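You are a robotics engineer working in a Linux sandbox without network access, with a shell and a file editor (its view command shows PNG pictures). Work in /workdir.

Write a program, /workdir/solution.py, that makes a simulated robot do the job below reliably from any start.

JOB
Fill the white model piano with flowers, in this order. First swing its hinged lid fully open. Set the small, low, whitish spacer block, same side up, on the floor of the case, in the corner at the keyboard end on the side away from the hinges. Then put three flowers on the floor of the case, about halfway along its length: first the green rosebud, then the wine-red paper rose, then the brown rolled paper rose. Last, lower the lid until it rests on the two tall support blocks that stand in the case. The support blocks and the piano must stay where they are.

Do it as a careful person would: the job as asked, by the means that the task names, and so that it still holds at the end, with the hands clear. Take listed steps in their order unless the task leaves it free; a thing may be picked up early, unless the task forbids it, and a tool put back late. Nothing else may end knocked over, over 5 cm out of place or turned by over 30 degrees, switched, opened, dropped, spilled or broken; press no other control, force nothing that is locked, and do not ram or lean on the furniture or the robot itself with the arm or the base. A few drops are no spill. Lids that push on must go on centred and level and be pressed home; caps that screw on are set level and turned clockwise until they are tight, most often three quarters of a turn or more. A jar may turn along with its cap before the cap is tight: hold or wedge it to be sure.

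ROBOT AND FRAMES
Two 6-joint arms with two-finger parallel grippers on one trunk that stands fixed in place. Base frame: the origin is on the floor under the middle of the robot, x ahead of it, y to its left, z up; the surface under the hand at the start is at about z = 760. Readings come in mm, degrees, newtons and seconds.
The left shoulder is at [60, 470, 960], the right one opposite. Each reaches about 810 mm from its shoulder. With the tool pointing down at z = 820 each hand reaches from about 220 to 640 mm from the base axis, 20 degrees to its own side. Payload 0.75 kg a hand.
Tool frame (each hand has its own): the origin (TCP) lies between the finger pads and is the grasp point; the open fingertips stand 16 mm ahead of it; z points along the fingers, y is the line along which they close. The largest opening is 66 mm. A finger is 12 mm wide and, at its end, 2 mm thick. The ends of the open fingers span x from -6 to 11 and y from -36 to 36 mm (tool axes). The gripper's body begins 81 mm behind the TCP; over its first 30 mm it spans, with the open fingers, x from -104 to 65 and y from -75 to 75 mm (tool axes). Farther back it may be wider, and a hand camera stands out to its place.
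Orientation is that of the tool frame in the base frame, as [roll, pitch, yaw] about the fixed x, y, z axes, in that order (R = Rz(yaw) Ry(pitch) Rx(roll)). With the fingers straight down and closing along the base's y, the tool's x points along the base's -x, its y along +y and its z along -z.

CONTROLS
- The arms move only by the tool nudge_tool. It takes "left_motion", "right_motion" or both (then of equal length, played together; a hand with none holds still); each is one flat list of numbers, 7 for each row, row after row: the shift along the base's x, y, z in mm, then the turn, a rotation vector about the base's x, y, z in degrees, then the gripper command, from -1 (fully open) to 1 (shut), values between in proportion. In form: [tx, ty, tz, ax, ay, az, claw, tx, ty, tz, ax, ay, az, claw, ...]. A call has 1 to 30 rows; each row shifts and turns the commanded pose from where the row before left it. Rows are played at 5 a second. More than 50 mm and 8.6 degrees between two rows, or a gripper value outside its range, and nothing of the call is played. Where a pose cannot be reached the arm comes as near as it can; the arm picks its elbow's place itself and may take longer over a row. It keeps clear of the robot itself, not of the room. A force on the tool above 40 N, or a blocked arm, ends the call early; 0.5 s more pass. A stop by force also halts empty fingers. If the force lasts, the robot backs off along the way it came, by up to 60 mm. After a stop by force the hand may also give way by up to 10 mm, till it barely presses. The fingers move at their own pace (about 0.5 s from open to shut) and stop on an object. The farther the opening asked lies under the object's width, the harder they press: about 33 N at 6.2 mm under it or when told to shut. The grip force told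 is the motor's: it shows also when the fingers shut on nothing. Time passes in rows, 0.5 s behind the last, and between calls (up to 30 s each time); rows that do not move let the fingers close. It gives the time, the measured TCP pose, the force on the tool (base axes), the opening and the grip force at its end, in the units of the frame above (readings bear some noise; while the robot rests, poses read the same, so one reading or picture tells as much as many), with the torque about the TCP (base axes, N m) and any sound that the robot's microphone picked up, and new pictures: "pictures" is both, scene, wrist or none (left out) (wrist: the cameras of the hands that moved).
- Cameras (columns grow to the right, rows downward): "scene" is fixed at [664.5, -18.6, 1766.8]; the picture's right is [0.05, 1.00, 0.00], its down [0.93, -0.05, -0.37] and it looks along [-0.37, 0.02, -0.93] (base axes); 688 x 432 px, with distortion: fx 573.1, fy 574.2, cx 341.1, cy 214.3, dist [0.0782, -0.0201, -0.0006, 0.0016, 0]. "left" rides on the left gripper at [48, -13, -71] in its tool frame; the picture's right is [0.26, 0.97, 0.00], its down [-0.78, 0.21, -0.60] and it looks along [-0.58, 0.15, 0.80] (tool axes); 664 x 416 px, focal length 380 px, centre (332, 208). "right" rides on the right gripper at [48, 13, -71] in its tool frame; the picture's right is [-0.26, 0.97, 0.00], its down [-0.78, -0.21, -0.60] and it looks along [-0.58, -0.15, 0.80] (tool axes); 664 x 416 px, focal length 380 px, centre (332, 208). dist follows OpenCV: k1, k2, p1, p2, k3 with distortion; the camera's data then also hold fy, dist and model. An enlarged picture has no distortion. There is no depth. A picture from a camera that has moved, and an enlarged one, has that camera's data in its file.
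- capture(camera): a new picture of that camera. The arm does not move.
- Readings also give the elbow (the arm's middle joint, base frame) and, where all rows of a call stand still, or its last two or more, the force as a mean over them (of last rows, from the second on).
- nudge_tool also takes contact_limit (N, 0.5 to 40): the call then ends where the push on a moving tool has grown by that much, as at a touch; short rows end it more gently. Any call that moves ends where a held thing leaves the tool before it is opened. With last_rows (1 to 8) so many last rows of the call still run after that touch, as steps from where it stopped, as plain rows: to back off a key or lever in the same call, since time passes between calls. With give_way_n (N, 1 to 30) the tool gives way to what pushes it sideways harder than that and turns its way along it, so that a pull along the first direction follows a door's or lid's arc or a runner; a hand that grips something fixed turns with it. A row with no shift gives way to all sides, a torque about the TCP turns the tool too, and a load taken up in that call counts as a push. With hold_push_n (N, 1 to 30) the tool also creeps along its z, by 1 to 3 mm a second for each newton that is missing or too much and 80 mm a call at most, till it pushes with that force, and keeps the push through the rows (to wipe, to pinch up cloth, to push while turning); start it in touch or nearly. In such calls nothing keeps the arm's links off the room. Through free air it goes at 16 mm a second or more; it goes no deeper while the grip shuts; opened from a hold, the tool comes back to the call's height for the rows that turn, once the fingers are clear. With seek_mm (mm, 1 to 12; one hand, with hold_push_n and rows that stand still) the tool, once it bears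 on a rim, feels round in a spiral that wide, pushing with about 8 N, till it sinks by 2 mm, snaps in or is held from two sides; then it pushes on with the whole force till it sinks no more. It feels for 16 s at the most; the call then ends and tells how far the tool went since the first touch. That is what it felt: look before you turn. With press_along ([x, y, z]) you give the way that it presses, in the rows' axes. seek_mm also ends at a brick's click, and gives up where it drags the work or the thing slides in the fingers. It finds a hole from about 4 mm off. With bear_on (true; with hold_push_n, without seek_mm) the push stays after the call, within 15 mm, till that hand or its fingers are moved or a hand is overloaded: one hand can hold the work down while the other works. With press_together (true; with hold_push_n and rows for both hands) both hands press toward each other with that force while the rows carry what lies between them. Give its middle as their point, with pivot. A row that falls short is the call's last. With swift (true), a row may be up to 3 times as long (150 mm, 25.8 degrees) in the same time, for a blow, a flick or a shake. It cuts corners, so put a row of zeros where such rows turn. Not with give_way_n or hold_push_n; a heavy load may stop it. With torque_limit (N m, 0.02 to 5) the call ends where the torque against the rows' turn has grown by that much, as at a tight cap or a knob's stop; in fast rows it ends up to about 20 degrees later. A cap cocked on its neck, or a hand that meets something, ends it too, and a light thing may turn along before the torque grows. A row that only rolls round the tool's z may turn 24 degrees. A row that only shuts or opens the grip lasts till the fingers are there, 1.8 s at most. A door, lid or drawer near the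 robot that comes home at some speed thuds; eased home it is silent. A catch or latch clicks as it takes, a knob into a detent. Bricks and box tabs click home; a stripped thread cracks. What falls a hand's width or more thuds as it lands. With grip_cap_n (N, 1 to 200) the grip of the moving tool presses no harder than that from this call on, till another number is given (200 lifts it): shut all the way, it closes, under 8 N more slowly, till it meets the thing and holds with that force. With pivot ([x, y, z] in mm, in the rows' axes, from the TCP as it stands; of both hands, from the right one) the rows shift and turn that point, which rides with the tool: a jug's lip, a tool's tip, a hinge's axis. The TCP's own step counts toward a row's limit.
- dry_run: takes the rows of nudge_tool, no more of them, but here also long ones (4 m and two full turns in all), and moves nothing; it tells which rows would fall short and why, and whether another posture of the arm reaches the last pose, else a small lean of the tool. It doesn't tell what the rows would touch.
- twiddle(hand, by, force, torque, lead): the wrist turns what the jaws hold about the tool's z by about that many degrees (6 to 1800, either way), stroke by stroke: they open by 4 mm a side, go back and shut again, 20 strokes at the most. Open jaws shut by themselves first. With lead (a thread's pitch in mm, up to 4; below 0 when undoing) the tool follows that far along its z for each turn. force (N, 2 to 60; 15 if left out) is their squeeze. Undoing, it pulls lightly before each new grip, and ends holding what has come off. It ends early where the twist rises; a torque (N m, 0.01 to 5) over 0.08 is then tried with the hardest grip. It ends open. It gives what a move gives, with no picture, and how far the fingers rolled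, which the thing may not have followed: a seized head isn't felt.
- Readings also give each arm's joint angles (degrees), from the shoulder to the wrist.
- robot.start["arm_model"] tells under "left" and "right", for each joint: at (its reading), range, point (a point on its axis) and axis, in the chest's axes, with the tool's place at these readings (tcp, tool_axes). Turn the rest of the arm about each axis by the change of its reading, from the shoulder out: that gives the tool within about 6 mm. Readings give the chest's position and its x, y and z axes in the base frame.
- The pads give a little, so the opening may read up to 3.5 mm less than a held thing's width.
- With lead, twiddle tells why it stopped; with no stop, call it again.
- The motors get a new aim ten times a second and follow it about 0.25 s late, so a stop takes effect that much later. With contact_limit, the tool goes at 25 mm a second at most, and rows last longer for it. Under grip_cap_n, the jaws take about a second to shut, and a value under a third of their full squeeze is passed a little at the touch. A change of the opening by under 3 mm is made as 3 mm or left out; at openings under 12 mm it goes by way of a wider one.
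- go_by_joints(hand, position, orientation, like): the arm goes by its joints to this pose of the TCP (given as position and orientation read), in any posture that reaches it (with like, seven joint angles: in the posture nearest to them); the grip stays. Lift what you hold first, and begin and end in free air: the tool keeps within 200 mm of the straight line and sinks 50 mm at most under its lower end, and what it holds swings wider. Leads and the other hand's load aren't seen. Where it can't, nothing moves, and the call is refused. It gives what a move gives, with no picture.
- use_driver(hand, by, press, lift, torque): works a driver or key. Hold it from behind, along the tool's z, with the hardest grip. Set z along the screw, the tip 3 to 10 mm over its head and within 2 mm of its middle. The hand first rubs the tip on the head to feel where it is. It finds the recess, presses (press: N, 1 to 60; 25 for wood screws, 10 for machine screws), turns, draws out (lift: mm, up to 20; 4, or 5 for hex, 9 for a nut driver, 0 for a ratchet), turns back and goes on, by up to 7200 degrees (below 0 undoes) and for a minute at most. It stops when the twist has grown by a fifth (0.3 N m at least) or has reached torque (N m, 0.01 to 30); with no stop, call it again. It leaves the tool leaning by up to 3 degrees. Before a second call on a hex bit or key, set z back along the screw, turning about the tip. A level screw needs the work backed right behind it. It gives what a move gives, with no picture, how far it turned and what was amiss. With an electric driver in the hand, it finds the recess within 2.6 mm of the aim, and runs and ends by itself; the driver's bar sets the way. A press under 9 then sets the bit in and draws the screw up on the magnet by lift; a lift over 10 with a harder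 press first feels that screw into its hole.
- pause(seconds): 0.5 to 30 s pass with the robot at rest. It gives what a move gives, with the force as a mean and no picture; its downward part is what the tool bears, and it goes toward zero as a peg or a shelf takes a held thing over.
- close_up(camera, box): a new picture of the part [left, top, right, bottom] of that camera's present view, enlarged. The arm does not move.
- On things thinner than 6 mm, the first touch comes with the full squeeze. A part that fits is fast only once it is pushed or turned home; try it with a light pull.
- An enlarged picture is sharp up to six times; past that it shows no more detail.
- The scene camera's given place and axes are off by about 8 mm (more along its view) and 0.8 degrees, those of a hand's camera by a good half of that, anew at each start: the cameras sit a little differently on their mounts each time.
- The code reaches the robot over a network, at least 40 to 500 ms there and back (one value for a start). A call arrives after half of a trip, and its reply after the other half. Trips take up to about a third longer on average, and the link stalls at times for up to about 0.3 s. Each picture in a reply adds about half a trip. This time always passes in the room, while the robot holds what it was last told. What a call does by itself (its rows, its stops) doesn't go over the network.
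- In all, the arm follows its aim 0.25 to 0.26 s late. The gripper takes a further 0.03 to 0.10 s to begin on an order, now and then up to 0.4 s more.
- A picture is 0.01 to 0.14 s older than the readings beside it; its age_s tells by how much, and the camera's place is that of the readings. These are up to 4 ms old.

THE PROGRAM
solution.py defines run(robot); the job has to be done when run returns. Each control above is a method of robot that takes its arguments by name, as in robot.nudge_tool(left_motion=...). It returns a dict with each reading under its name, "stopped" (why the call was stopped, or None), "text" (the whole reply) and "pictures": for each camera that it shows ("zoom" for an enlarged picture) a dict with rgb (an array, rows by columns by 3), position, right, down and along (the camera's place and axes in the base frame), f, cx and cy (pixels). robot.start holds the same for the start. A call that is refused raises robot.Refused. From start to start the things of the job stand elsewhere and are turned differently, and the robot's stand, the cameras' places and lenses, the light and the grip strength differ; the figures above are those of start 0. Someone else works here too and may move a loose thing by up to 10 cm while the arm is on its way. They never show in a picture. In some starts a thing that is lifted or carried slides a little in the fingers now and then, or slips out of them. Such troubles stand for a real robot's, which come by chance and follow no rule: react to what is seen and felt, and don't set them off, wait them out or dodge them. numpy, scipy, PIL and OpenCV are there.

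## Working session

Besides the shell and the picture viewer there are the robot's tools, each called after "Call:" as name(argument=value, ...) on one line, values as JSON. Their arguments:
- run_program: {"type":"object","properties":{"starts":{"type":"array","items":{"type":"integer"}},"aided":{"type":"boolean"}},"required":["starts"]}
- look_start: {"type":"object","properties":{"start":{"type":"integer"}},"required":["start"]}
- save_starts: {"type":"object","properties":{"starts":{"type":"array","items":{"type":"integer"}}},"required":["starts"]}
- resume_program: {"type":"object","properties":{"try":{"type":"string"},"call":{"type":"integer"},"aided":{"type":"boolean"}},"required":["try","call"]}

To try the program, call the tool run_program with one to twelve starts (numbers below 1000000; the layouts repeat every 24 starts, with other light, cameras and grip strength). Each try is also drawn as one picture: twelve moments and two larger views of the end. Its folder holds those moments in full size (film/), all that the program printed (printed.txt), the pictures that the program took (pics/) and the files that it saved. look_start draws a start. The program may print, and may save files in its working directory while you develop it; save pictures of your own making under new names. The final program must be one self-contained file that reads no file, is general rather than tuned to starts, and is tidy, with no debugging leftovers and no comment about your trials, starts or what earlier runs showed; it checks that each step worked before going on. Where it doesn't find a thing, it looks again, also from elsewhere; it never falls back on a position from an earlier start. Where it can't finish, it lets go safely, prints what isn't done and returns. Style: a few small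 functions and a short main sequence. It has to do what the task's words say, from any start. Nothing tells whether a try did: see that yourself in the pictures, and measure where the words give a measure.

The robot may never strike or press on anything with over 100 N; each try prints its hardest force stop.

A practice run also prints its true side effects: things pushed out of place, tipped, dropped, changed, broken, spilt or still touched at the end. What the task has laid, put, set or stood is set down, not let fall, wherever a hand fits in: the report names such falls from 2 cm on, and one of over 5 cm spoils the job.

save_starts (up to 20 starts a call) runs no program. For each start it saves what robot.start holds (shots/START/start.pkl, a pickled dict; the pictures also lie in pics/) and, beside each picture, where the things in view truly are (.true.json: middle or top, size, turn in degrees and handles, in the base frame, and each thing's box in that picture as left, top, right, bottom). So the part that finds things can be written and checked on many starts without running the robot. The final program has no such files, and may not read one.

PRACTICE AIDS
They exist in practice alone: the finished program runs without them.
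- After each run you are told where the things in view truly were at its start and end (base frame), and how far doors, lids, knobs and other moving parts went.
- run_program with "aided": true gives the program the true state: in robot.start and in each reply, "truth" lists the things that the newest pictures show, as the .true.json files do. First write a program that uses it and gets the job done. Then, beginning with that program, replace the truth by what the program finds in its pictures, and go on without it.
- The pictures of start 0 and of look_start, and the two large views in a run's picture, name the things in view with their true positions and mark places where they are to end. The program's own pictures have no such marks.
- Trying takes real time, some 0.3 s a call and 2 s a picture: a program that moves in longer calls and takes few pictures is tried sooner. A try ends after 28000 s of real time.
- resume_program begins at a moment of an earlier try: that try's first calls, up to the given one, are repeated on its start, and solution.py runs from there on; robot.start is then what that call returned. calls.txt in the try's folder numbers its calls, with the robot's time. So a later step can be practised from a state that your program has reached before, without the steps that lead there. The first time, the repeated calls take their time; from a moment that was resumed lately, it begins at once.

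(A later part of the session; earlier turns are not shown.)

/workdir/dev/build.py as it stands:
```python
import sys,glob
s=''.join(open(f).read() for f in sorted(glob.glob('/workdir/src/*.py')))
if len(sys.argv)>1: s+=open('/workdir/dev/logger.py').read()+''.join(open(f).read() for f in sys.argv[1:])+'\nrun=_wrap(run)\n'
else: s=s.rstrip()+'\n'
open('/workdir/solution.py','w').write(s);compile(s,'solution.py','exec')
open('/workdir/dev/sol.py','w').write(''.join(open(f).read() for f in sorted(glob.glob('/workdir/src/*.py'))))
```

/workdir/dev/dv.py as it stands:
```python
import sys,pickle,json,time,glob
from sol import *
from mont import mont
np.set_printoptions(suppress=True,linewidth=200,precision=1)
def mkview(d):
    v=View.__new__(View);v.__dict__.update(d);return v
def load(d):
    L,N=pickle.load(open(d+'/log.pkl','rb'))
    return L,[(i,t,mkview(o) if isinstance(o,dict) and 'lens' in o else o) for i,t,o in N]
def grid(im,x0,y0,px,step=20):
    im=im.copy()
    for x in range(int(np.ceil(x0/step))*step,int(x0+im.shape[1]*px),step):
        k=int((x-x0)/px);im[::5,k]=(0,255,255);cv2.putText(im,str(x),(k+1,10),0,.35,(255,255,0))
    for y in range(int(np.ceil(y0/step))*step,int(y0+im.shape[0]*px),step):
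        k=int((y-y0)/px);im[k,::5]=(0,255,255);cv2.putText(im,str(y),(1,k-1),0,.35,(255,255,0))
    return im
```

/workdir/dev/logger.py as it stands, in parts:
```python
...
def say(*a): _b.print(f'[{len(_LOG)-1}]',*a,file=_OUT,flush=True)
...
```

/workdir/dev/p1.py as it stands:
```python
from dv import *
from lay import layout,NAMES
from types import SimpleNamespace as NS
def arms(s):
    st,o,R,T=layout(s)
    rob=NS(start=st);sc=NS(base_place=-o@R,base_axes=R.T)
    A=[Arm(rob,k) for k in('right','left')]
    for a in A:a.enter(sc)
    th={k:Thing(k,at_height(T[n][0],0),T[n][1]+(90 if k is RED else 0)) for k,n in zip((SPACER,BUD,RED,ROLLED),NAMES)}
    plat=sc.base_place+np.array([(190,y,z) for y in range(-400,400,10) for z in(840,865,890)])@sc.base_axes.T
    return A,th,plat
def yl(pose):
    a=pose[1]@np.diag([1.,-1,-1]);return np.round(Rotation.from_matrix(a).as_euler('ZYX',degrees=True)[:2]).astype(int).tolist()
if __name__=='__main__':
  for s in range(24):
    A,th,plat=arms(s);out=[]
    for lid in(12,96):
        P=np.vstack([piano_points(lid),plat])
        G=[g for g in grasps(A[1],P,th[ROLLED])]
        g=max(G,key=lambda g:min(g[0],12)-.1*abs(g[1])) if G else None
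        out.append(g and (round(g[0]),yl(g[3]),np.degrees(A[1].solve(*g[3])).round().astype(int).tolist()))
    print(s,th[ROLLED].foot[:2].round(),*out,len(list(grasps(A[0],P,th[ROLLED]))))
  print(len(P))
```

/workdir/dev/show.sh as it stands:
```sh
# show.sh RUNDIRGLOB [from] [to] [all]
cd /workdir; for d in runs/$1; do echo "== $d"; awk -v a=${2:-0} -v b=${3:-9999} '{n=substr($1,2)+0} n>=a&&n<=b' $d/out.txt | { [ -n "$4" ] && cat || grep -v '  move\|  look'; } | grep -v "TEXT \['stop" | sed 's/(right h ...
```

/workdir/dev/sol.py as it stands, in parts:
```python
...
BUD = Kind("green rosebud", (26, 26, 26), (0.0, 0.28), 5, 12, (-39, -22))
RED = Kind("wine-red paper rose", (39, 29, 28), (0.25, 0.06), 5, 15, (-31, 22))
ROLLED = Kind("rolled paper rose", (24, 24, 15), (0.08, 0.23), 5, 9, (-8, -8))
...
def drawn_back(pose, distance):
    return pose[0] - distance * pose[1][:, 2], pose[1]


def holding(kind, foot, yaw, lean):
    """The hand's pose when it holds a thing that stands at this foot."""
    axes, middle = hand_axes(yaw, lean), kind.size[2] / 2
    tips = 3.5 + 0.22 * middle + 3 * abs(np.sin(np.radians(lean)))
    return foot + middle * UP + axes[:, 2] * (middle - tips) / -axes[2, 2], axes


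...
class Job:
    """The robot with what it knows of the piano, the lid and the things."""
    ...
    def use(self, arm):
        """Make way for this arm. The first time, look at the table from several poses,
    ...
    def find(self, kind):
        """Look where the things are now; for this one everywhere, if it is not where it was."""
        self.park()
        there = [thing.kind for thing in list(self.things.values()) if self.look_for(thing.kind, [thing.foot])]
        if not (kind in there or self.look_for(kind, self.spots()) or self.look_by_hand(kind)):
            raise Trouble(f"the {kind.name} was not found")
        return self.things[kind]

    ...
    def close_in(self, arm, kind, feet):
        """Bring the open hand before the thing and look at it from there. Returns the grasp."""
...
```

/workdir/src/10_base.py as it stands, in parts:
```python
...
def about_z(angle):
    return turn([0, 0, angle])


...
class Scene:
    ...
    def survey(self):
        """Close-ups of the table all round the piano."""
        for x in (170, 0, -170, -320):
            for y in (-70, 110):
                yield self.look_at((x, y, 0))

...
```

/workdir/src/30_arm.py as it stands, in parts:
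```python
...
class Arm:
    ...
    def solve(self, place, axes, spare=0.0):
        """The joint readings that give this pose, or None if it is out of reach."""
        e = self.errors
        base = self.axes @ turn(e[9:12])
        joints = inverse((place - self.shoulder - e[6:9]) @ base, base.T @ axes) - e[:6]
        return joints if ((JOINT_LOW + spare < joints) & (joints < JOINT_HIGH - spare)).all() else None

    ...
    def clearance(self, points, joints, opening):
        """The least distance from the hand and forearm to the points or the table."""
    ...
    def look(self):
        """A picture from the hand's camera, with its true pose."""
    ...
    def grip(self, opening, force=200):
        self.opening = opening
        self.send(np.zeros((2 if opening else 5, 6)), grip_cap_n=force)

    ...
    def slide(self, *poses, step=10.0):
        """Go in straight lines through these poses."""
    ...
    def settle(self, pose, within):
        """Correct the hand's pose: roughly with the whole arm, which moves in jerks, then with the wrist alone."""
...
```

```bash
cd /workdir; bash dev/show.sh '018*' | grep -v 'find\|survey' | sed 's/^\[[0-9]*\] //'
```

```text
== runs/018_start10
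mode 3 129
R 0 0 0 n 0 e [-0.6 0.9 -1. ] rel [ 0.5 -0.9 -5.6] w 22.2 rel [ 1. 0.2 -6.1] tw 62 held 22.2 [ 0.7 -0.1 -5.5] tilt 2
R 0 -3 0 n 0 e [ 0. 1.1 -0.8] rel [ 3. -1. -5.9] w 22.6 rel [ 2.4 0.3 -5.4] tw 61 held 22.6 [ 2.3 0.2 -6. ] tilt 1
R 0 3 0 n 0 e [-0.1 -0.3 -1.4] rel [-2.9 0.2 -5.3] w 22.6 rel [-1.6 0.7 -5.1] tw 61 held 22.6 [-1.4 -0.1 -5.2] tilt 2
R 0 -5 0 n 1 e [-0.7 -0.6 -1.7] rel [ 5.8 0.6 -4.9] w 22.6 rel [ 7.6 0.7 -4.3] tw 59 held 22.6 [ 7. 0.2 -5. ] tilt 2
R 0 5 0 n 0 e [ 0. -0.7 -0.8] rel [-5. 0.6 -5.8] w 21.5 rel [-3.9 0.6 -6.5] tw 59 held 21.5 [-4. 0.4 -5.8] tilt 3
R 0 -7 0 n 0 e [ 0.3 0.1 -1.1] rel [ 6.7 -0.1 -5.5] w 22.6 rel [ 8.1 0.2 -5.2] tw 60 held 22.6 [ 8.2 1.3 -5.5] tilt 1
R 0 7 0 n 0 e [ 0.1 0.8 -0.3] rel [-7.1 -0.7 -6.4] w 23.7 rel [-5.9 0.7 -6.1] tw 60 held 23.7 [-5.8 0.1 -6.5] tilt 1
R 0 -9 0 n 0 e [-0.8 0.1 -0.4] rel [ 9.8 -0.1 -6.3] w 22.6 rel [ 9.6 1. -6.6] tw 61 held 22.6 [ 9.2 1.4 -7. ] tilt 1
R 0 9 0 n 1 e [-0.3 -0.2 0.3] rel [-8.7 0.2 -6.9] w 22.2 rel [-7.7 1.2 -6.5] tw 62 held 22.2 [-7.3 0.7 -7. ] tilt 1
TEXT ["right hand out of reach, approached as far as the arm can: row 3 (row 3: the arm would meet the robot's body; short by 5.0 mm and 0.0 degrees)"]
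TEXT ["right hand out of reach, approached as far as the arm can: row 1 (row 1: the arm would meet the robot's body; short by 15.0 mm and 0.0 degrees)"]
TEXT ["right hand out of reach, approached as far as the arm can: row 2 (row 2: the arm would meet the robot's body; short by 7.0 mm and 0.0 degrees)"]
TEXT ["right hand out of reach, approached as far as the arm can: row 2 (row 2: the arm would meet the robot's body; short by 5.0 mm and 0.0 degrees)"]
TEXT ["right hand out of reach, approached as far as the arm can: row 1 (row 1: the arm would meet the robot's body; short by 16.0 mm and 2.0 degrees)"]
TEXT ["right hand out of reach, approached as far as the arm can: row 1 (row 1: the arm would meet the robot's body; short by 18.0 mm and 2.0 degrees)"]
R 0 0 -25 n 5 e [ -0.5 -12.2 -15.9] rel [ 0.5 11.9 9.9] w 0.7 rel [ 4.6 -1.4 13.3] tw 12 held 0.7 [ 0.9 -7.4 21.9] tilt 0
TEXT ["right hand out of reach, approached as far as the arm can: row 3 (row 3: the arm would meet the robot's body; short by 4.0 mm and 0.0 degrees)"]
TEXT ["right hand out of reach, approached as far as the arm can: row 3 (row 3: the arm would meet the robot's body; short by 5.0 mm and 0.0 degrees)"]
TEXT ["right hand out of reach, approached as far as the arm can: row 1 (row 1: the arm would meet the robot's body; short by 15.0 mm and 1.0 degrees)"]
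TEXT ["right hand out of reach, approached as far as the arm can: row 2 (row 2: the arm would meet the robot's body; short by 9.0 mm and 0.0 degrees)"]
TEXT ["right hand out of reach, approached as far as the arm can: row 1 (row 1: the arm would meet the robot's body; short by 17.0 mm and 1.0 degrees)"]
TEXT ["right hand out of reach, approached as far as the arm can: row 2 (row 2: the arm would meet the robot's body; short by 8.0 mm and 0.0 degrees)"]
TEXT ["right hand out of reach, approached as far as the arm can: row 2 (row 2: the arm would meet the robot's body; short by 9.0 mm and 1.0 degrees)"]
R 0 -3 -25 n 5 e [ -1.4 -9.9 -18.3] rel [ 4.5 9.8 13.8] w 0.0 rel [ 3.4 12.2 14.2] tw 12 held 0.0 [ 5.2 -4.8 25.8] tilt 0
TEXT ["right hand out of reach, approached as far as the arm can: row 4 (row 4: the arm would meet the robot's body; short by 4.0 mm and 0.0 degrees)"]
TEXT ["right hand out of reach, approached as far as the arm can: row 3 (row 3: the arm would meet the robot's body; short by 6.0 mm and 0.0 degrees)"]
TEXT ["right hand out of reach, approached as far as the arm can: row 1 (row 1: the arm would meet the robot's body; short by 15.0 mm and 1.0 degrees)"]
TEXT ["right hand out of reach, approached as far as the arm can: row 2 (row 2: the arm would meet the robot's body; short by 8.0 mm and 0.0 degrees)"]
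TEXT ["right hand out of reach, approached as far as the arm can: row 2 (row 2: the arm would meet the robot's body; short by 3.0 mm and 0.0 degrees)"]
TEXT ["right hand out of reach, approached as far as the arm can: row 1 (row 1: the arm would meet the robot's body; short by 15.0 mm and 2.0 degrees)"]
TEXT ["right hand out of reach, approached as far as the arm can: row 1 (row 1: the arm would meet the robot's body; short by 17.0 mm and 2.0 degrees)"]
R 0 3 the right arm was stopped: stopped in row 3 : the held thing left the tool
TEXT ["right hand out of reach, approached as far as the arm can: row 3 (row 3: the arm would meet the robot's body; short by 6.0 mm and 0.0 degrees)"]
TEXT ["right hand out of reach, approached as far as the arm can: row 1 (row 1: the arm would meet the robot's body; short by 16.0 mm and 1.0 degrees)"]
TEXT ["right hand out of reach, approached as far as the arm can: row 2 (row 2: the arm would meet the robot's body; short by 8.0 mm and 0.0 degrees)"]
TEXT ["right hand out of reach, approached as far as the arm can: row 2 (row 2: the arm would meet the robot's body; short by 8.0 mm and 0.0 degrees)"]
TEXT ["right hand out of reach, approached as far as the arm can: row 2 (row 2: the arm would meet the robot's body; short by 5.0 mm and 0.0 degrees)"]
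TEXT ["right hand out of reach, approached as far as the arm can: row 1 (row 1: the arm would meet the robot's body; short by 16.0 mm and 2.0 degrees)"]
TEXT ["right hand out of reach, approached as far as the arm can: row 1 (row 1: the arm would meet the robot's body; short by 12.0 mm and 2.0 degrees)"]
TEXT ["right hand out of reach, approached as far as the arm can: row 8 (row 8: the arm would meet the robot's body; short by 2.0 mm and 8.0 degrees)"]
R 0 -5 -25 n 5 e [ 0.9 -17.6 -18.7] rel [ 5.3 16.9 15.8] w 0.4 rel [ 4.7 17.1 15.8] tw 9 held 0.4 [ 15.8 -17.8 22.8] tilt 0
TEXT ["right hand out of reach, approached as far as the arm can: row 1 (row 1: the arm would meet the robot's body; short by 10.0 mm and 1.0 degrees)"]
TEXT ["right hand out of reach, approached as far as the arm can: row 3 (row 3: the arm would meet the robot's body; short by 5.0 mm and 0.0 degrees)"]
TEXT ["right hand out of reach, approached as far as the arm can: row 1 (row 1: the arm would meet the robot's body; short by 16.0 mm and 1.0 degrees)"]
TEXT ["right hand out of reach, approached as far as the arm can: row 2 (row 2: the arm would meet the robot's body; short by 4.0 mm and 0.0 degrees)"]
TEXT ["right hand out of reach, approached as far as the arm can: row 1 (row 1: the arm would meet the robot's body; short by 18.0 mm and 1.0 degrees)"]
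TEXT ["right hand out of reach, approached as far as the arm can: row 1 (row 1: the arm would meet the robot's body; short by 4.0 mm and 1.0 degrees)"]
TEXT ["right hand out of reach, approached as far as the arm can: row 2 (row 2: the arm would meet the robot's body; short by 8.0 mm and 0.0 degrees)"]
R 0 5 -25 n 5 e [ 3.6 -5.5 -15.8] rel [-8.5 5.5 7.5] w 13.3 rel [-8.6 1.2 7.8] tw 11 LOST e held thing left the too 0.0 [ 15.4 -24.9 27.2] tilt 0
TEXT ["right hand out of reach, approached as far as the arm can: row 3 (row 3: the arm would meet the robot's body; short by 4.0 mm and 0.0 degrees)"]
TEXT ["right hand out of reach, approached as far as the arm can: row 1 (row 1: the arm would meet the robot's body; short by 16.0 mm and 1.0 degrees)"]
TEXT ["right hand out of reach, approached as far as the arm can: row 1 (row 1: the arm would meet the robot's body; short by 17.0 mm and 2.0 degrees)"]
TEXT ["right hand out of reach, approached as far as the arm can: row 2 (row 2: the arm would meet the robot's body; short by 8.0 mm and 0.0 degrees)"]
TEXT ["right hand out of reach, approached as far as the arm can: row 2 (row 2: the arm would meet the robot's body; short by 4.0 mm and 0.0 degrees)"]
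TEXT ["right hand out of reach, approached as far as the arm can: row 1 (row 1: the arm would meet the robot's body; short by 24.0 mm and 3.0 degrees)"]
R 0 -7 -25 n 5 e [ 1.1 -3.8 -16.9] rel [ 5.9 3.8 14.2] w 0.4 rel [ 4.6 4.5 14.2] tw 10 held 0.4 [ 12.4 -39. 25.1] tilt 0
TEXT ["right hand out of reach, approached as far as the arm can: row 3 (row 3: the arm would meet the robot's body; short by 3.0 mm and 0.0 degrees)"]
TEXT ["right hand out of reach, approached as far as the arm can: row 3 (row 3: the arm would meet the robot's body; short by 5.0 mm and 0.0 degrees)"]
TEXT ["right hand out of reach, approached as far as the arm can: row 1 (row 1: the arm would meet the robot's body; short by 16.0 mm and 1.0 degrees)"]
TEXT ["right hand out of reach, approached as far as the arm can: row 1 (row 1: the arm would meet the robot's body; short by 14.0 mm and 2.0 degrees)"]
TEXT ["right hand out of reach, approached as far as the arm can: row 1 (row 1: the arm would meet the robot's body; short by 3.0 mm and 1.0 degrees)"]
TEXT ["right hand out of reach, approached as far as the arm can: row 1 (row 1: the arm would meet the robot's body; short by 5.0 mm and 1.0 degrees)"]
R 0 7 -25 n 5 e [ 3.2 -7.1 -15.4] rel [-10.2 7. 6.1] w 12.9 rel [-10.1 0.4 6.3] tw 5 LOST e held thing left the too 0.0 [ 16.4 -24.1 24.4] tilt 0
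TEXT ["right hand out of reach, approached as far as the arm can: row 3 (row 3: the arm would meet the robot's body; short by 4.0 mm and 0.0 degrees)"]
TEXT ["right hand out of reach, approached as far as the arm can: row 1 (row 1: the arm would meet the robot's body; short by 15.0 mm and 1.0 degrees)"]
TEXT ["right hand out of reach, approached as far as the arm can: row 2 (row 2: the arm would meet the robot's body; short by 4.0 mm and 0.0 degrees)"]
TEXT ["right hand out of reach, approached as far as the arm can: row 1 (row 1: the arm would meet the robot's body; short by 23.0 mm and 3.0 degrees)"]
TEXT ["right hand out of reach, approached as far as the arm can: row 1 (row 1: the arm would meet the robot's body; short by 3.0 mm and 1.0 degrees)"]
TEXT ["right hand out of reach, approached as far as the arm can: row 1 (row 1: the arm would meet the robot's body; short by 6.0 mm and 1.0 degrees)"]
R 0 -9 -25 n 5 e [ 3.3 -5.6 -15.2] rel [ 5.7 5.6 13.5] w 0.0 rel [ 5.5 4.1 13.4] tw 0 held 0.0 [ 12.6 -41.9 17.1] tilt 0
TEXT ["right hand out of reach, approached as far as the arm can: row 1 (row 1: the arm would meet the robot's body; short by 4.0 mm and 0.0 degrees)"]
TEXT ["right hand out of reach, approached as far as the arm can: row 3 (row 3: the arm would meet the robot's body; short by 4.0 mm and 0.0 degrees)"]
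TEXT ["right hand out of reach, approached as far as the arm can: row 1 (row 1: the arm would meet the robot's body; short by 15.0 mm and 1.0 degrees)"]
TEXT ["right hand out of reach, approached as far as the arm can: row 2 (row 2: the arm would meet the robot's body; short by 8.0 mm and 0.0 degrees)"]
TEXT ["right hand out of reach, approached as far as the arm can: row 1 (row 1: the arm would meet the robot's body; short by 17.0 mm and 1.0 degrees)"]
TEXT ["right hand out of reach, approached as far as the arm can: row 2 (row 2: the arm would meet the robot's body; short by 8.0 mm and 0.0 degrees)"]
TEXT ["right hand out of reach, approached as far as the arm can: row 2 (row 2: the arm would meet the robot's body; short by 9.0 mm and 0.0 degrees)"]
TEXT ['heard: thud']
R 0 9 -25 n 5 e [ -7.5 -9.5 -16.7] rel [-1.6 9.2 6.7] w 0.0 rel [-62.9 19.2 809.1] tw 47 held 0.0 [-48.7 -6.6 829.8] tilt 67
TEXT ["right hand out of reach, approached as far as the arm can: row 4 (row 4: the arm would meet the robot's body; short by 4.0 mm and 0.0 degrees)"]
real 455 cpu 35
== runs/018_start12
mode 0 139
R 0 -6 0 n 5 e [0.3 1.5 1.4] rel [ 5.7 -1.6 -8.8] w 21.4 rel [ 4.9 0.1 -8.7] tw 0 held 21.4 [ 5.5 0.5 -8.7] tilt 2
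R 0 -3 0 n 5 e [-10. -4.6 -6.3] rel [12.8 4.5 -1.2] w 0.0 rel [27.2 0.1 -2. ] tw -3 held 0.0 [ 14.9 -19.4 -12.9] tilt 56
R 0 0 0 n 0 e [ 0.3 1.1 -2.5] rel [-0.3 -1.1 -4.9] w 19.5 rel [ 2.5 2.2 -6.4] tw 27 held 19.3 [ 2.1 2.2 -6.2] tilt 36
R 0 3 0 n 0 e [-0.7 -0.1 -0.6] rel [-2.3 0.2 -6.9] w 19.7 rel [-2.1 0.1 -6.6] tw 1 held 19.7 [-2.4 0.7 -6.7] tilt 1
R 0 6 0 n 0 e [-0.8 -0.3 -1.8] rel [-5.2 0.4 -5.6] w 18.1 rel [-7.8 1.2 -5.9] tw 10 held 18.1 [-7.7 0.8 -6.2] tilt 0
R 20 -6 0 n 2 e [-0.3 0.5 -0.9] rel [ 6.3 -0.5 -6.5] w 20.4 rel [ 6.6 0.3 -7.2] tw 19 held 20.4 [ 6.5 0.4 -7.1] tilt 2
R 20 -3 0 n 0 e [ 0.9 -0. -1.1] rel [ 2.1 0. -6.3] w 19.7 rel [ 2.9 1.2 -7. ] tw 19 held 19.7 [ 1.8 0.7 -6.6] tilt 1
R 20 0 0 n 1 e [-0.8 0.8 -2.3] rel [ 0.7 -0.8 -5.1] w 18.9 rel [ 0.5 0.6 -3.9] tw 11 held 17.8 [ 0.3 0.5 -3.8] tilt 1
R 20 3 0 n 0 e [0.1 0.3 2.2] rel [-3.1 -0.2 -9.6] w 21.6 rel [ -3. 0.8 -10.3] tw 21 held 21.6 [ -3.6 0.8 -10.5] tilt 1
R 20 6 0 n 0 e [0.8 0.6 0.8] rel [-6.8 -0.6 -8.2] w 19.5 rel [-6.7 1.3 -8. ] tw 20 held 19.5 [-6. 0.8 -8. ] tilt 0
R 40 -6 0 n 1 e [-1.1 -0.3 -1.5] rel [ 7. 0.3 -5.9] w 19.7 rel [ 9.3 1.5 -6.7] tw 25 held 19.7 [ 9.3 1.5 -6. ] tilt 1
R 40 -3 0 n 1 e [ 0.4 -0.4 2. ] rel [ 2.5 0.5 -9.4] w 22.1 rel [ 3.4 2.2 -8. ] tw 39 held 22.1 [ 4.3 1.4 -8.4] tilt 1
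R 40 0 0 n 0 e [-0.1 -0.3 -0.7] rel [ 0.1 0.3 -6.7] w 21.2 rel [-1.3 1.2 -6.2] tw 33 held 20.2 [-0.5 0.9 -6.3] tilt 0
R 40 3 0 n 1 e [ 0.2 0.4 -0.7] rel [-3.2 -0.4 -6.7] w 21.4 rel [-2.7 2.3 -6.3] tw 35 held 20.4 [-2.8 1.9 -7. ] tilt 1
R 40 6 0 n 1 e [ 0. -0.1 -1. ] rel [-6. 0.1 -6.4] w 21.4 rel [-5.6 2. -6.2] tw 41 held 20.4 [-5.3 1.7 -6.7] tilt 2
R 65 -6 0 n 1 e [-0.4 -0.2 -1.2] rel [ 6.4 0.2 -6.2] w 24.4 rel [ 8.1 2.7 -6.2] tw 59 held 23.1 [ 7.3 2.9 -6.2] tilt 0
R 65 -3 0 n 0 e [-0.5 0.3 0.4] rel [ 3.5 -0.3 -7.9] w 23.5 rel [ 6.4 2.5 -7.4] tw 57 held 22.9 [ 6.6 2.3 -7.2] tilt 0
R 65 0 0 n 0 e [-0.1 -0.1 0.3] rel [ 0.1 0.1 -7.8] w 23.7 rel [ 2.9 2.5 -7.4] tw 56 held 22.7 [ 3.2 1.9 -7.6] tilt 0
R 65 3 0 n 5 e [-1.5 -0.9 -0.7] rel [-1.5 0.9 -6.7] w 21.8 rel [ 4.4 1.2 -6.5] tw 39 held 21.8 [ 4.1 2.2 -6.6] tilt 1
R 65 6 0 n 0 e [-0.7 -0.8 -0.6] rel [-5.3 0.8 -6.8] w 16.6 rel [-12.3 0.7 -7.2] tw 31 held 14.7 [-14. 0.1 -6.3] tilt 8
R 90 -6 0 n 0 e [ 0.2 -0.4 0.4] rel [ 5.8 0.5 -7.8] w 0.0 rel [18.3 0.1 -7.3] tw -82 held 0.0 [-10.5 -12.4 6.9] tilt 0
R 90 -3 0 n 0 e [-0.1 -0.5 -2.1] rel [ 3.1 0.5 -5.3] w 0.0 rel [17.1 6.9 -4.7] tw 56 held 0.0 [ -2.7 -57.5 7.5] tilt 0
R 90 0 0 n 0 e [0.5 0.4 0.5] rel [-0.4 -0.4 -7.9] w 26.2 rel [-8.2 -3.1 -7.2] tw 62 LOST e held thing left the too 0.0 [-38.2 -11.9 9.8] tilt 0
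R 90 3 the right arm was stopped: stopped in row 5 : the held thing left the tool
R 90 6 the right arm was stopped: stopped in row 5 : the held thing left the tool
real 682 cpu 51
== runs/018_start7
mode 1 144
R 0 -6 25 n 1 e [-0.2 0.1 -0.1] rel [ 6.1 -0.2 -9.5] w 18.9 rel [ 7.2 -0.2 -9.9] tw 7 held 18.6 [ 7.9 -0.1 -10. ] tilt 0
R 0 -3 25 n 5 e [-1. 2. -1.] rel [ 4. -2. -7.1] w 20.6 rel [ 3.9 0.5 -7.7] tw 0 LOST 20.6 [ 4.3 0.4 -7.2] tilt 1
R 0 0 25 n 1 e [-0.3 -0.6 -1.6] rel [ 0.3 0.7 -5.2] w 20.3 rel [ 0.6 1.3 -4.1] tw 2 held 19.4 [ 0.4 0.9 -4.4] tilt 1
R 0 3 25 n 2 e [0.1 0.9 0.2] rel [-3.1 -0.8 -5.6] w 19.8 rel [-4. 0.5 -4.3] tw 3 LOST 19.4 [-3.6 1. -4.6] tilt 0
R 0 6 25 n 2 e [ 0.7 -0. 1.8] rel [-6.7 0. -5.8] w 18.9 rel [-5.6 0.9 -4.6] tw 3 LOST 18.9 [-5.7 0.6 -4.5] tilt 0
R 20 -6 25 n 1 e [ 0.2 0.1 -0.9] rel [ 5.8 -0.1 -8.7] w 18.9 rel [ 7.7 0.2 -8.8] tw 20 held 17.9 [ 7.5 -0.4 -9. ] tilt 1
R 20 -3 25 n 1 e [-0.3 -0. -0.2] rel [ 3.3 0. -8. ] w 21.3 rel [ 2.7 0.9 -8.3] tw 20 held 19.8 [ 2.6 -0. -8.2] tilt 1
R 20 0 25 n 1 e [-0.5 0.7 -2.3] rel [ 0.5 -0.7 -4.5] w 21.0 rel [ 0.7 0.6 -5.1] tw 19 held 19.7 [ 0.3 0.3 -4.6] tilt 1
R 20 3 25 n 1 e [-0.4 0.3 -1.5] rel [-2.5 -0.3 -3.9] w 21.1 rel [-3. 0.5 -4.3] tw 20 held 19.7 [-2.5 -0.2 -4.9] tilt 1
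R 20 6 25 n 0 e [0.1 0.7 0.3] rel [-6.1 -0.7 -4.3] w 21.0 rel [-6.7 0.2 -4.4] tw 19 LOST 19.5 [-6.5 0.5 -4.1] tilt 1
R 40 -6 25 n 1 e [-0.1 -0.3 -0.6] rel [ 6.1 0.3 -9. ] w 17.8 rel [ 9.6 0.9 -10.1] tw 34 LOST e held thing left the too 0.0 [21.6 3.1 0.4] tilt 0
R 40 -3 25 n 2 e [-0.3 -1.1 -1. ] rel [ 3.3 1.1 -7.2] w 21.0 rel [ 2.2 -0.3 -6.9] tw 40 held 20.0 [ 3. 0.2 -7. ] tilt 1
R 40 0 25 n 3 e [-0.2 1.1 0.6] rel [ 0.2 -1.1 -7.3] w 21.6 rel [-0.1 -0.7 -7.3] tw 41 held 20.8 [ 0.4 -0.4 -7.6] tilt 2
R 40 3 25 n 1 e [-0.1 0.2 0.9] rel [-3. -0.1 -6.3] w 22.1 rel [-2.4 -0.7 -5.7] tw 41 LOST 21.8 [-2.1 -0.8 -5.9] tilt 0
R 40 6 25 n 0 e [ 0.8 0.7 -1.9] rel [-6.8 -0.7 -2.1] w 21.8 rel [-4.4 -1.1 -2.1] tw 37 LOST 20.2 [-5.2 -0.7 -2. ] tilt 2
R 65 -6 25 n 4 e [ 0.8 -0.8 -0.7] rel [ 5.2 0.9 -8.9] w 18.1 rel [ 8.9 1.1 -10.1] tw 41 LOST e held thing left the too 5.4 [25.1 -0.7 -6.8] tilt 0
R 65 -3 25 n 1 e [-0.3 0.3 0.7] rel [ 3.3 -0.3 -8.9] w 24.5 rel [ 5.5 2.8 -9.4] tw 58 held 22.6 [ 4.4 3.3 -9. ] tilt 0
R 65 0 25 n 1 e [-1.2 0.2 -2.4] rel [ 1.1 -0.1 -4.4] w 20.8 rel [-0.5 2.4 -2.5] tw 40 LOST e held thing left the too 0.0 [-65.8 62.6 45.4] tilt 0
R 65 3 25 n 0 e [-0.3 -1. -2.6] rel [-2.7 1. -2.8] w 24.3 rel [-4.6 -2.5 -1.4] tw 57 held 22.1 [-4.2 -0.9 -2.1] tilt 0
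R 65 6 25 n 1 e [-0.2 0.5 -0.6] rel [-5.9 -0.5 -3.3] w 24.3 rel [-7. -1.7 -2.4] tw 58 held 22.1 [-7.3 -1. -2.5] tilt 1
R 90 -6 25 n 0 e [-0.4 -0.2 -1.1] rel [ 6.4 0.2 -8.5] w 0.8 rel [ 25.8 3.6 -16.9] tw 22 held 0.8 [ 21.2 -14.3 -1.3] tilt 0
R 90 -3 25 n 1 e [-0.7 0.6 -1.2] rel [ 3.8 -0.6 -7. ] w 31.7 rel [ 3.7 0.5 -6.3] tw -89 held 29.4 [ 4.1 0.6 -6.9] tilt 1
R 90 0 25 n 4 e [-0.4 -0.7 -1.5] rel [ 0.4 0.6 -5.3] w 31.7 rel [ 0.4 0.5 -4.9] tw 89 held 29.4 [ 0.7 0.9 -5.1] tilt 0
R 90 3 25 n 1 e [-0.4 0.7 -0.2] rel [-2.7 -0.7 -5.2] w 31.8 rel [-0.7 0.7 -5.1] tw 89 held 29.4 [-0.1 0.3 -5.3] tilt 1
R 90 6 25 n 1 e [ 0.7 -0.5 0.2] rel [-6.7 0.5 -4.2] w 0.0 rel [-20.9 -1.1 3.7] tw 89 held 0.0 [-9.3 -0.4 13.9] tilt 0
real 683 cpu 45
== runs/018_start9
mode 2 136
R 0 -6 25 n 1 e [-0.3 -0.1 -1.7] rel [ 6.2 0. -8. ] w 14.1 rel [ 8.5 1.2 -8.6] tw -7 LOST e held thing left the too 0.4 [ 44.6 -15.3 -1.1] tilt 110
R 0 -3 25 n 0 e [ 0.3 1.1 -0.5] rel [ 6.1 -1.1 -0.4] w 13.0 rel [9.4 5.1 0.8] tw -15 LOST e held thing left the too 0.0 [18. 7.2 11.7] tilt 108
R 0 0 25 n 0 e [ 0.2 0.6 -0.6] rel [ 3.2 -0.6 1.1] w 13.6 rel [3.8 4.9 1.5] tw -1 LOST e held thing left the too 0.0 [11.1 5. 14.5] tilt 105
R 0 3 25 n 0 e [-0.2 -0.2 0.1] rel [0.6 0.2 1.8] w 12.8 rel [2.4 4.6 0.9] tw -7 LOST e held thing left the too 0.0 [ 6.3 2.5 19.3] tilt 103
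R 0 6 25 n 1 e [ 1.1 -0.2 0.8] rel [-3.7 0.2 2.4] w 10.3 rel [-2.3 4.5 2.5] tw -15 LOST e held thing left the too 0.0 [-5.9 0.6 22.4] tilt 102
R 20 -6 25 n 0 e [-0.6 -0.4 -0.2] rel [ 9.9 0.6 -2.2] w 12.5 rel [ 9.7 -3.8 -2.2] tw 14 held 7.5 [ 8.9 -2.8 2.3] tilt 128
R 20 -3 25 n 0 e [ 0.2 -0. -1.4] rel [ 5.8 0.1 -0.4] w 9.5 rel [ 7.7 -3.2 0.8] tw 9 held 5.9 [ 5.9 -3.4 4.5] tilt 125
R 20 0 25 n 1 e [ 0.2 -0. 1.2] rel [ 1.9 0. -3.4] w 15.8 rel [ 3.7 -1.3 -4. ] tw 8 held 8.4 [ 4.1 -0.9 -5.1] tilt 59
R 20 3 25 n 4 e [-0.9 -0.6 -1.6] rel [0.1 0.6 0.7] w 0.0 rel [-7.6 16.8 5.8] tw 1 held 0.0 [ 2.7 18.6 12.3] tilt 10
R 20 6 25 n 2 e [-0.1 0.4 -1.1] rel [-3.8 -0.4 1.7] w 3.1 rel [-3.4 2.1 2.4] tw 9 LOST e held thing left the too 0.0 [-5.6 0.4 20. ] tilt 10
R 40 -6 25 n 0 e [ 0. -0.6 -1.6] rel [ 8.1 0.6 -3.4] w 0.0 rel [ 21.7 -14.8 -8.3] tw -83 held 0.0 [-7.5 7.7 16.3] tilt 10
R 40 -3 25 n 0 e [-0.5 0.6 -0.9] rel [ 5.6 -0.6 -2.8] w 3.1 rel [10.7 0.2 -1.2] tw 12 LOST e held thing left the too 0.0 [13.8 -1.3 8.5] tilt 10
R 40 0 the right arm was stopped: stopped in row 2 : the held thing left the tool
R 40 3 25 n 0 e [ 0.1 -0.2 -1. ] rel [-1. 0.2 0.2] w 0.0 rel [-6.8 1.8 5.3] tw 6 held 0.0 [-17.6 12.9 23.5] tilt 10
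R 40 6 25 n 0 e [ 0.1 -0.5 -1.3] rel [-4. 0.5 1.9] w 0.0 rel [-8.8 2.1 5.8] tw 3 held 0.0 [-18.9 18.2 25.8] tilt 10
R 65 -6 the right arm was stopped: stopped in row 3 : the held thing left the tool
R 65 -3 the right arm was stopped: stopped in row 4 : the held thing left the tool
R 65 0 25 n 0 e [-0.1 0.7 -2.4] rel [ 2.2 -0.7 0.2] w 3.1 rel [-0.2 2.3 2.8] tw 13 held 3.1 [0.7 1.7 2.4] tilt 15
R 65 3 the right arm was stopped: stopped in row 5 : the held thing left the tool
R 65 6 25 n 0 e [ 0.1 -0.4 -0.9] rel [-4.9 0.3 1.9] w 0.0 rel [-5.6 -2.7 3. ] tw 60 held 0.0 [ 8.6 12.4 19. ] tilt 10
R 90 -6 25 n 0 e [-0.6 0.5 -0.9] rel [ 8.7 -0.5 -4.1] w 3.3 rel [15.3 0.5 -6.5] tw 21 held 3.3 [14.3 1. -6.9] tilt 14
R 90 -3 25 n 0 e [-0.2 1.1 -0.4] rel [ 5.3 -1.1 -3.2] w 4.4 rel [ 8. 0.1 -2.9] tw 12 LOST e held thing left the too 0.0 [15.1 -3.3 6.2] tilt 10
R 90 0 the right arm was stopped: stopped in row 5 : the held thing left the tool
R 90 3 25 n 1 e [ 0.1 -0.4 -2. ] rel [-6.3 2.8 3.6] w 0.0 rel [-7.3 0.3 4.9] tw -84 held 0.0 [22.1 3.9 4.9] tilt 10
R 90 6 25 n 0 e [-0.3 -0.8 -0.3] rel [-1.5 0.8 5.4] w 0.0 rel [-2.5 2.6 6.2] tw 88 held 0.0 [35.7 -9.7 3.3] tilt 109
real 633 cpu 50
```

```bash
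cd /workdir
sed -i 's/| cut -c1-170; done/| cut -c1-170; done | grep -v "out of reach" | head -${N:-70}/' dev/show.sh
cat > dev/x7.py <<'E'

def truth(kind):
    p=[t for t in _LOG[0][2]['truth'] if t['name']=='model piano'][0]
    for l in _LOG[::-1]:
        for t in l[2].get('truth') or []:
            if t['name']==kind.name: return (np.array(t['centre'])-[*p['centre'][:2],760])@about_z(np.radians(p['yaw'])),t['yaw']+135+90,t['tilt']
def run(robot):
    j=Job(robot);j.survey()
    for kind in(ROLLED,BUD,RED):
      try:
        a=j.helper if kind is ROLLED else j.main
        j.find(kind);j.use(a);g=j.close_in(a,kind,[j.things[kind].foot])
        a.settle(drawn_back(g.pose,28),3);a.slide(drawn_back(g.pose,1),step=6);a.settle(g.pose,1.2);out=[]
        for f in(2,3,4,5,6,7,8,9,10,12):
            t=_LOG[-1][2]['time'];a.grip(0,f);r=_LOG[-1][2];out.append(f"{f}:{a.width}/{r[a.side+'_grasp_force']}/{r['time']-t:.1f}s")
            if f==5: a.look()
            a.grip(36)
        say('R',kind.name[:5],*out)
        a.slide(drawn_back(g.pose,45))
      except Trouble as t: say('R',t,*out)
E
python3 dev/build.py dev/x7.py; grep -n "LID_SHUT\|def lid\|def swing\|slide" dev/x2.py | head -12; grep -h -B1 -A1 thud runs/015_start{7,8,9,10}/out.txt | cut -c1-90; cd dev; python3 - <<'E'
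from p1 import *
A,th,plat=arms(10);a=A[0]
for back in(0,10,16,22):
    p=drawn_back(holding(BUD,th[BUD].foot,150,-25),back);print(back,a.clearance(plat,a.solve(*p),52))
E
grep -c "out of reach" ../runs/01[45]*/out.txt | tr '\n' ' '
```

```text
[168]   move right 24 to [ 39.6 -64.  133.6] err [-2.1 -1.6  5.3] q [ 49.  19. 102.  -6.  
[169] TEXT ['heard: thud']
[169]   move right 9 to [ 65.3 -64.  132.9] err [-1.8 -2.   1.1] q [ 49.  15. 109.  -7.  1
--
[156]   move right 24 to [ 39.6 -64.  133.6] err [-2.  -1.1  8.6] q [ 52.  18. 104. -14.  
[157] TEXT ['heard: thud']
[157]   move right 9 to [ 65.3 -64.  132.9] err [ 0.3 -1.   1.6] q [ 52.  15. 110. -16.  1
--
[150]   move right 24 to [ 39.6 -64.  133.6] err [-0.8  2.6  4.1] q [ 49.  20. 101.  -8.  
[151] TEXT ['heard: thud']
[151]   move right 9 to [ 65.3 -64.  132.9] err [-1.3  1.5  0.8] q [ 49.  16. 107.  -9.  2
--
[175]   move right 24 to [ 39.6 -64.  133.6] err [-1.5 -2.9  7.2] q [ 50.  20. 101. -10.  
[176] TEXT ['heard: thud']
[176]   move right 9 to [ 65.3 -64.  132.9] err [-0.3 -2.4  1.8] q [ 51.  16. 108. -12.  2
0 -15.345149261296669
10 -18.090972612253253
16 -21.64531067647741
22 -16.00284393721276
../runs/014_start1/out.txt:0 ../runs/014_start2/out.txt:0 ../runs/015_start10/out.txt:0 ../runs/015_start12/out.txt:0 ../runs/015_start15/out.txt:0 ../runs/015_start16/out.txt:0 ../runs/015_start22/out.txt:0 ../runs/015_start4/out.txt:0 ../runs/015_start5/out.txt:0 ../runs/015_start7/out.txt:0 ../runs/015_start8/out.txt:0 ../runs/015_start9/out.txt:0 
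```

Call:
run_program(starts=[9,20], aided=true)

```text
start 9: the program ran to its end; ended at 297 s after 118 calls; force stops 0; side effects: rose wine broken; picture: runs/019_start9/film.png
truly, at the start (base frame, mm): piano lid middle [499.0, -68.0, 873.0], turned to 11.9 degrees (shut 12.0, open 96.0); low spacer block middle [447.0, -194.0, 768.0], turned -173.0 degrees; piano case front corner top [415.0, -68.0, 835.0], turned -135.0 degrees; green rosebud middle [330.0, -97.0, 773.0], turned -113.0 degrees; piano case top [513.0, -57.0, 835.0], turned -135.0 degrees; wine-red paper rose middle [374.0, -156.0, 774.0], turned 115.0 degrees; rolled paper rose middle [624.0, 184.0, 768.0], turned -47.0 degrees; tall support block middle [445.0, -38.0, 853.0], turned -135.0 degrees; tall support block middle [530.0, -124.0, 853.0], turned -135.0 degrees; model piano middle [488.0, -78.0, 808.0], turned -135.0 degrees
truly, at the end (base frame, mm): piano lid middle [499.0, -68.0, 873.0], turned to 11.9 degrees (shut 12.0, open 96.0); low spacer block middle [447.0, -194.0, 768.0], turned -173.0 degrees; green rosebud middle [329.0, -98.0, 773.0], turned -109.0 degrees; piano case top [513.0, -57.0, 835.0], turned -135.0 degrees; wine-red paper rose middle [381.0, -152.0, 774.0], turned 132.0 degrees; rolled paper rose middle [623.0, 183.0, 768.0], turned -46.0 degrees; model piano middle [488.0, -78.0, 808.0], turned -135.0 degrees; sanding block middle [530.0, -361.0, 775.0], turned -45.0 degrees; wooden craft stick middle [682.0, -110.0, 761.0], turned -49.0 degrees; large wooden heart middle [741.0, -261.0, 761.0], turned -130.0 degrees; art brush middle [682.0, -407.0, 765.0], turned -45.0 degrees; art brush middle [701.0, -387.0, 765.0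], turned -45.0 degrees; art brush middle [721.0, -368.0, 765.0], turned -45.0 degrees; sponge middle [647.0, -484.0, 776.0]
truly, parts that move: piano lid turns from 12 (shut) to 96 (open) degrees: 11.9 at the start, 11.9 to 11.9 on the way, 11.9 at the end

start 20: the program ran to its end; ended at 233 s after 121 calls; force stops 0; side effects: rose wine broken; picture: runs/019_start20/film.png
truly, at the start (base frame, mm): piano lid middle [499.0, -68.0, 873.0], turned to 11.9 degrees (shut 12.0, open 96.0); low spacer block middle [438.0, -226.0, 768.0], turned -135.0 degrees; piano case front corner top [415.0, -68.0, 835.0], turned -135.0 degrees; green rosebud middle [325.0, -88.0, 773.0], turned 95.0 degrees; piano case top [513.0, -57.0, 835.0], turned -135.0 degrees; wine-red paper rose middle [413.0, -173.0, 774.0], turned -144.0 degrees; rolled paper rose middle [600.0, 207.0, 768.0], turned 67.0 degrees; tall support block middle [530.0, -124.0, 853.0], turned -135.0 degrees; model piano middle [488.0, -78.0, 808.0], turned -135.0 degrees; sanding block middle [530.0, -361.0, 775.0], turned -45.0 degrees
truly, at the end (base frame, mm): piano lid middle [499.0, -68.0, 873.0], turned to 11.9 degrees (shut 12.0, open 96.0); low spacer block middle [438.0, -226.0, 768.0], turned -135.0 degrees; green rosebud middle [322.0, -84.0, 773.0], turned 93.0 degrees; piano case top [513.0, -57.0, 835.0], turned -135.0 degrees; wine-red paper rose middle [412.0, -169.0, 774.0], turned -154.0 degrees; rolled paper rose middle [600.0, 205.0, 768.0], turned 68.0 degrees; model piano middle [488.0, -78.0, 808.0], turned -135.0 degrees; wooden craft stick middle [682.0, -110.0, 761.0], turned -49.0 degrees; glass mixing mat middle [800.0, 3.0, 762.0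], turned -135.0 degrees
truly, parts that move: piano lid turns from 12 (shut) to 96 (open) degrees: 11.9 at the start, 11.9 to 11.9 on the way, 11.9 at the end
```

```bash
cd /workdir; grep -h '\] R' runs/019*/out.txt | cut -c1-230
```

```text
[54] R rolle 2:23.2/3.0/3.0s 3:23.2/3.6/2.7s 4:23.2/4.4/2.6s 5:23.2/4.1/2.6s 6:23.2/3.9/2.4s 7:23.0/6.2/2.5s 8:22.7/7.4/2.2s 9:22.7/7.5/2.4s 10:22.4/9.9/2.4s 12:22.4/12.2/2.2s
[90] R green 2:25.1/1.5/3.4s 3:24.6/1.6/2.7s 4:24.8/4.0/2.1s 5:23.8/3.2/2.3s 6:24.3/3.5/2.0s 7:22.7/5.6/2.5s 8:21.9/7.3/2.0s 9:21.3/7.2/2.1s 10:20.2/8.0/2.1s 12:18.9/11.1/2.1s
[120] R wine- 2:24.3/0.9/3.9s 3:23.2/1.9/2.9s 4:22.4/2.2/2.9s 5:22.4/2.3/2.2s 6:21.9/4.5/2.2s 7:20.0/6.1/3.0s 8:18.9/6.6/2.4s 9:17.3/6.7/2.2s 10:15.7/7.7/2.4s 12:13.2/11.4/2.6s
[52] R rolle 2:22.9/1.5/3.4s 3:22.4/2.9/3.0s 4:22.2/5.1/3.0s 5:22.2/4.3/3.0s 6:22.0/5.6/3.2s 7:22.0/5.9/3.0s 8:22.0/6.7/3.1s 9:22.0/6.8/3.4s 10:22.0/8.1/2.8s 12:21.8/10.4/2.8s
[87] R green 2:24.2/2.5/3.7s 3:24.4/2.4/3.2s 4:24.4/2.5/2.6s 5:24.0/2.9/2.8s 6:23.5/4.4/2.7s 7:23.1/4.2/2.8s 8:22.4/6.3/3.0s 9:22.2/6.5/3.0s 10:21.6/7.6/2.4s 12:19.8/9.6/2.6s
[117] R wine- 2:22.2/1.5/4.5s 3:22.0/1.9/3.3s 4:18.5/2.2/3.4s 5:18.3/2.9/3.3s 6:17.6/3.6/3.0s 7:17.6/6.1/3.0s 8:16.7/5.3/3.0s 9:14.5/6.1/3.6s 10:13.0/8.2/3.2s 12:11.0/9.1/2.8s
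```

```bash
cd /workdir; echo 'def run(robot):
    pass' > solution.py
```

```text
(no output)
```

Call:
resume_program(try="019_start9", call=114, aided=true)

```text
start 9: the program ran to its end; ended at 288 s after 0 calls; force stops 0; side effects: rose wine broken; rose wine is still touched; picture: runs/020_start9/film.png
truly, at the start (base frame, mm): piano lid middle [499.0, -68.0, 873.0], turned to 11.9 degrees (shut 12.0, open 96.0); low spacer block middle [447.0, -194.0, 768.0], turned -173.0 degrees; piano case front corner top [415.0, -68.0, 835.0], turned -135.0 degrees; green rosebud middle [330.0, -97.0, 773.0], turned -113.0 degrees; piano case top [513.0, -57.0, 835.0], turned -135.0 degrees; wine-red paper rose middle [374.0, -156.0, 774.0], turned 115.0 degrees; rolled paper rose middle [624.0, 184.0, 768.0], turned -47.0 degrees; tall support block middle [445.0, -38.0, 853.0], turned -135.0 degrees; tall support block middle [530.0, -124.0, 853.0], turned -135.0 degrees; model piano middle [488.0, -78.0, 808.0], turned -135.0 degrees
truly, at the end (base frame, mm): piano lid middle [499.0, -68.0, 873.0], turned to 11.9 degrees (shut 12.0, open 96.0); low spacer block middle [447.0, -194.0, 768.0], turned -173.0 degrees; green rosebud middle [329.0, -98.0, 773.0], turned -109.0 degrees; piano case top [513.0, -57.0, 835.0], turned -135.0 degrees; wine-red paper rose middle [380.0, -153.0, 775.0], turned 132.0 degrees; rolled paper rose middle [623.0, 183.0, 768.0], turned -46.0 degrees; model piano middle [488.0, -78.0, 808.0], turned -135.0 degrees; tall support block middle [445.0, -38.0, 853.0], turned -135.0 degrees; sanding block middle [530.0, -361.0, 775.0], turned -45.0 degrees; wooden craft stick middle [682.0,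 -110.0, 761.0], turned -49.0 degrees; large wooden heart middle [741.0, -261.0, 761.0], turned -130.0 degrees; art brush middle [682.0, -407.0, 765.0], turned -45.0 degrees; art brush middle [701.0, -387.0, 765.0], turned -45.0 degrees; art brush middle [721.0, -368.0, 765.0], turned -45.0 degrees; sponge middle [647.0, -484.0, 776.0]
truly, parts that move: piano lid turns from 12 (shut) to 96 (open) degrees: 11.9 at the start, 11.9 to 11.9 on the way, 11.9 at the end
```

Call:
resume_program(try="019_start9", call=110, aided=true)

```text
start 9: the program ran to its end; ended at 277 s after 0 calls; force stops 0; side effects: rose wine broken; rose wine is still touched; picture: runs/021_start9/film.png
truly, at the start (base frame, mm): piano lid middle [499.0, -68.0, 873.0], turned to 11.9 degrees (shut 12.0, open 96.0); low spacer block middle [447.0, -194.0, 768.0], turned -173.0 degrees; piano case front corner top [415.0, -68.0, 835.0], turned -135.0 degrees; green rosebud middle [330.0, -97.0, 773.0], turned -113.0 degrees; piano case top [513.0, -57.0, 835.0], turned -135.0 degrees; wine-red paper rose middle [374.0, -156.0, 774.0], turned 115.0 degrees; rolled paper rose middle [624.0, 184.0, 768.0], turned -47.0 degrees; tall support block middle [445.0, -38.0, 853.0], turned -135.0 degrees; tall support block middle [530.0, -124.0, 853.0], turned -135.0 degrees; model piano middle [488.0, -78.0, 808.0], turned -135.0 degrees
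truly, at the end (base frame, mm): piano lid middle [499.0, -68.0, 873.0], turned to 11.9 degrees (shut 12.0, open 96.0); low spacer block middle [447.0, -194.0, 768.0], turned -173.0 degrees; green rosebud middle [329.0, -98.0, 773.0], turned -109.0 degrees; piano case top [513.0, -57.0, 835.0], turned -135.0 degrees; wine-red paper rose middle [380.0, -152.0, 775.0], turned 133.0 degrees; rolled paper rose middle [623.0, 183.0, 768.0], turned -46.0 degrees; model piano middle [488.0, -78.0, 808.0], turned -135.0 degrees; tall support block middle [445.0, -38.0, 853.0], turned -135.0 degrees; sanding block middle [530.0, -361.0, 775.0], turned -45.0 degrees; wooden craft stick middle [682.0, -110.0, 761.0], turned -49.0 degrees; large wooden heart middle [741.0, -261.0, 761.0], turned -130.0 degrees; art brush middle [682.0, -407.0, 765.0], turned -45.0 degrees; art brush middle [701.0, -387.0, 765.0], turned -45.0 degrees; art brush middle [721.0, -368.0, 765.0], turned -45.0 degrees; sponge middle [647.0, -484.0, 776.0]
truly, parts that move: piano lid turns from 12 (shut) to 96 (open) degrees: 11.9 at the start, 11.9 to 11.9 on the way, 11.9 at the end
```

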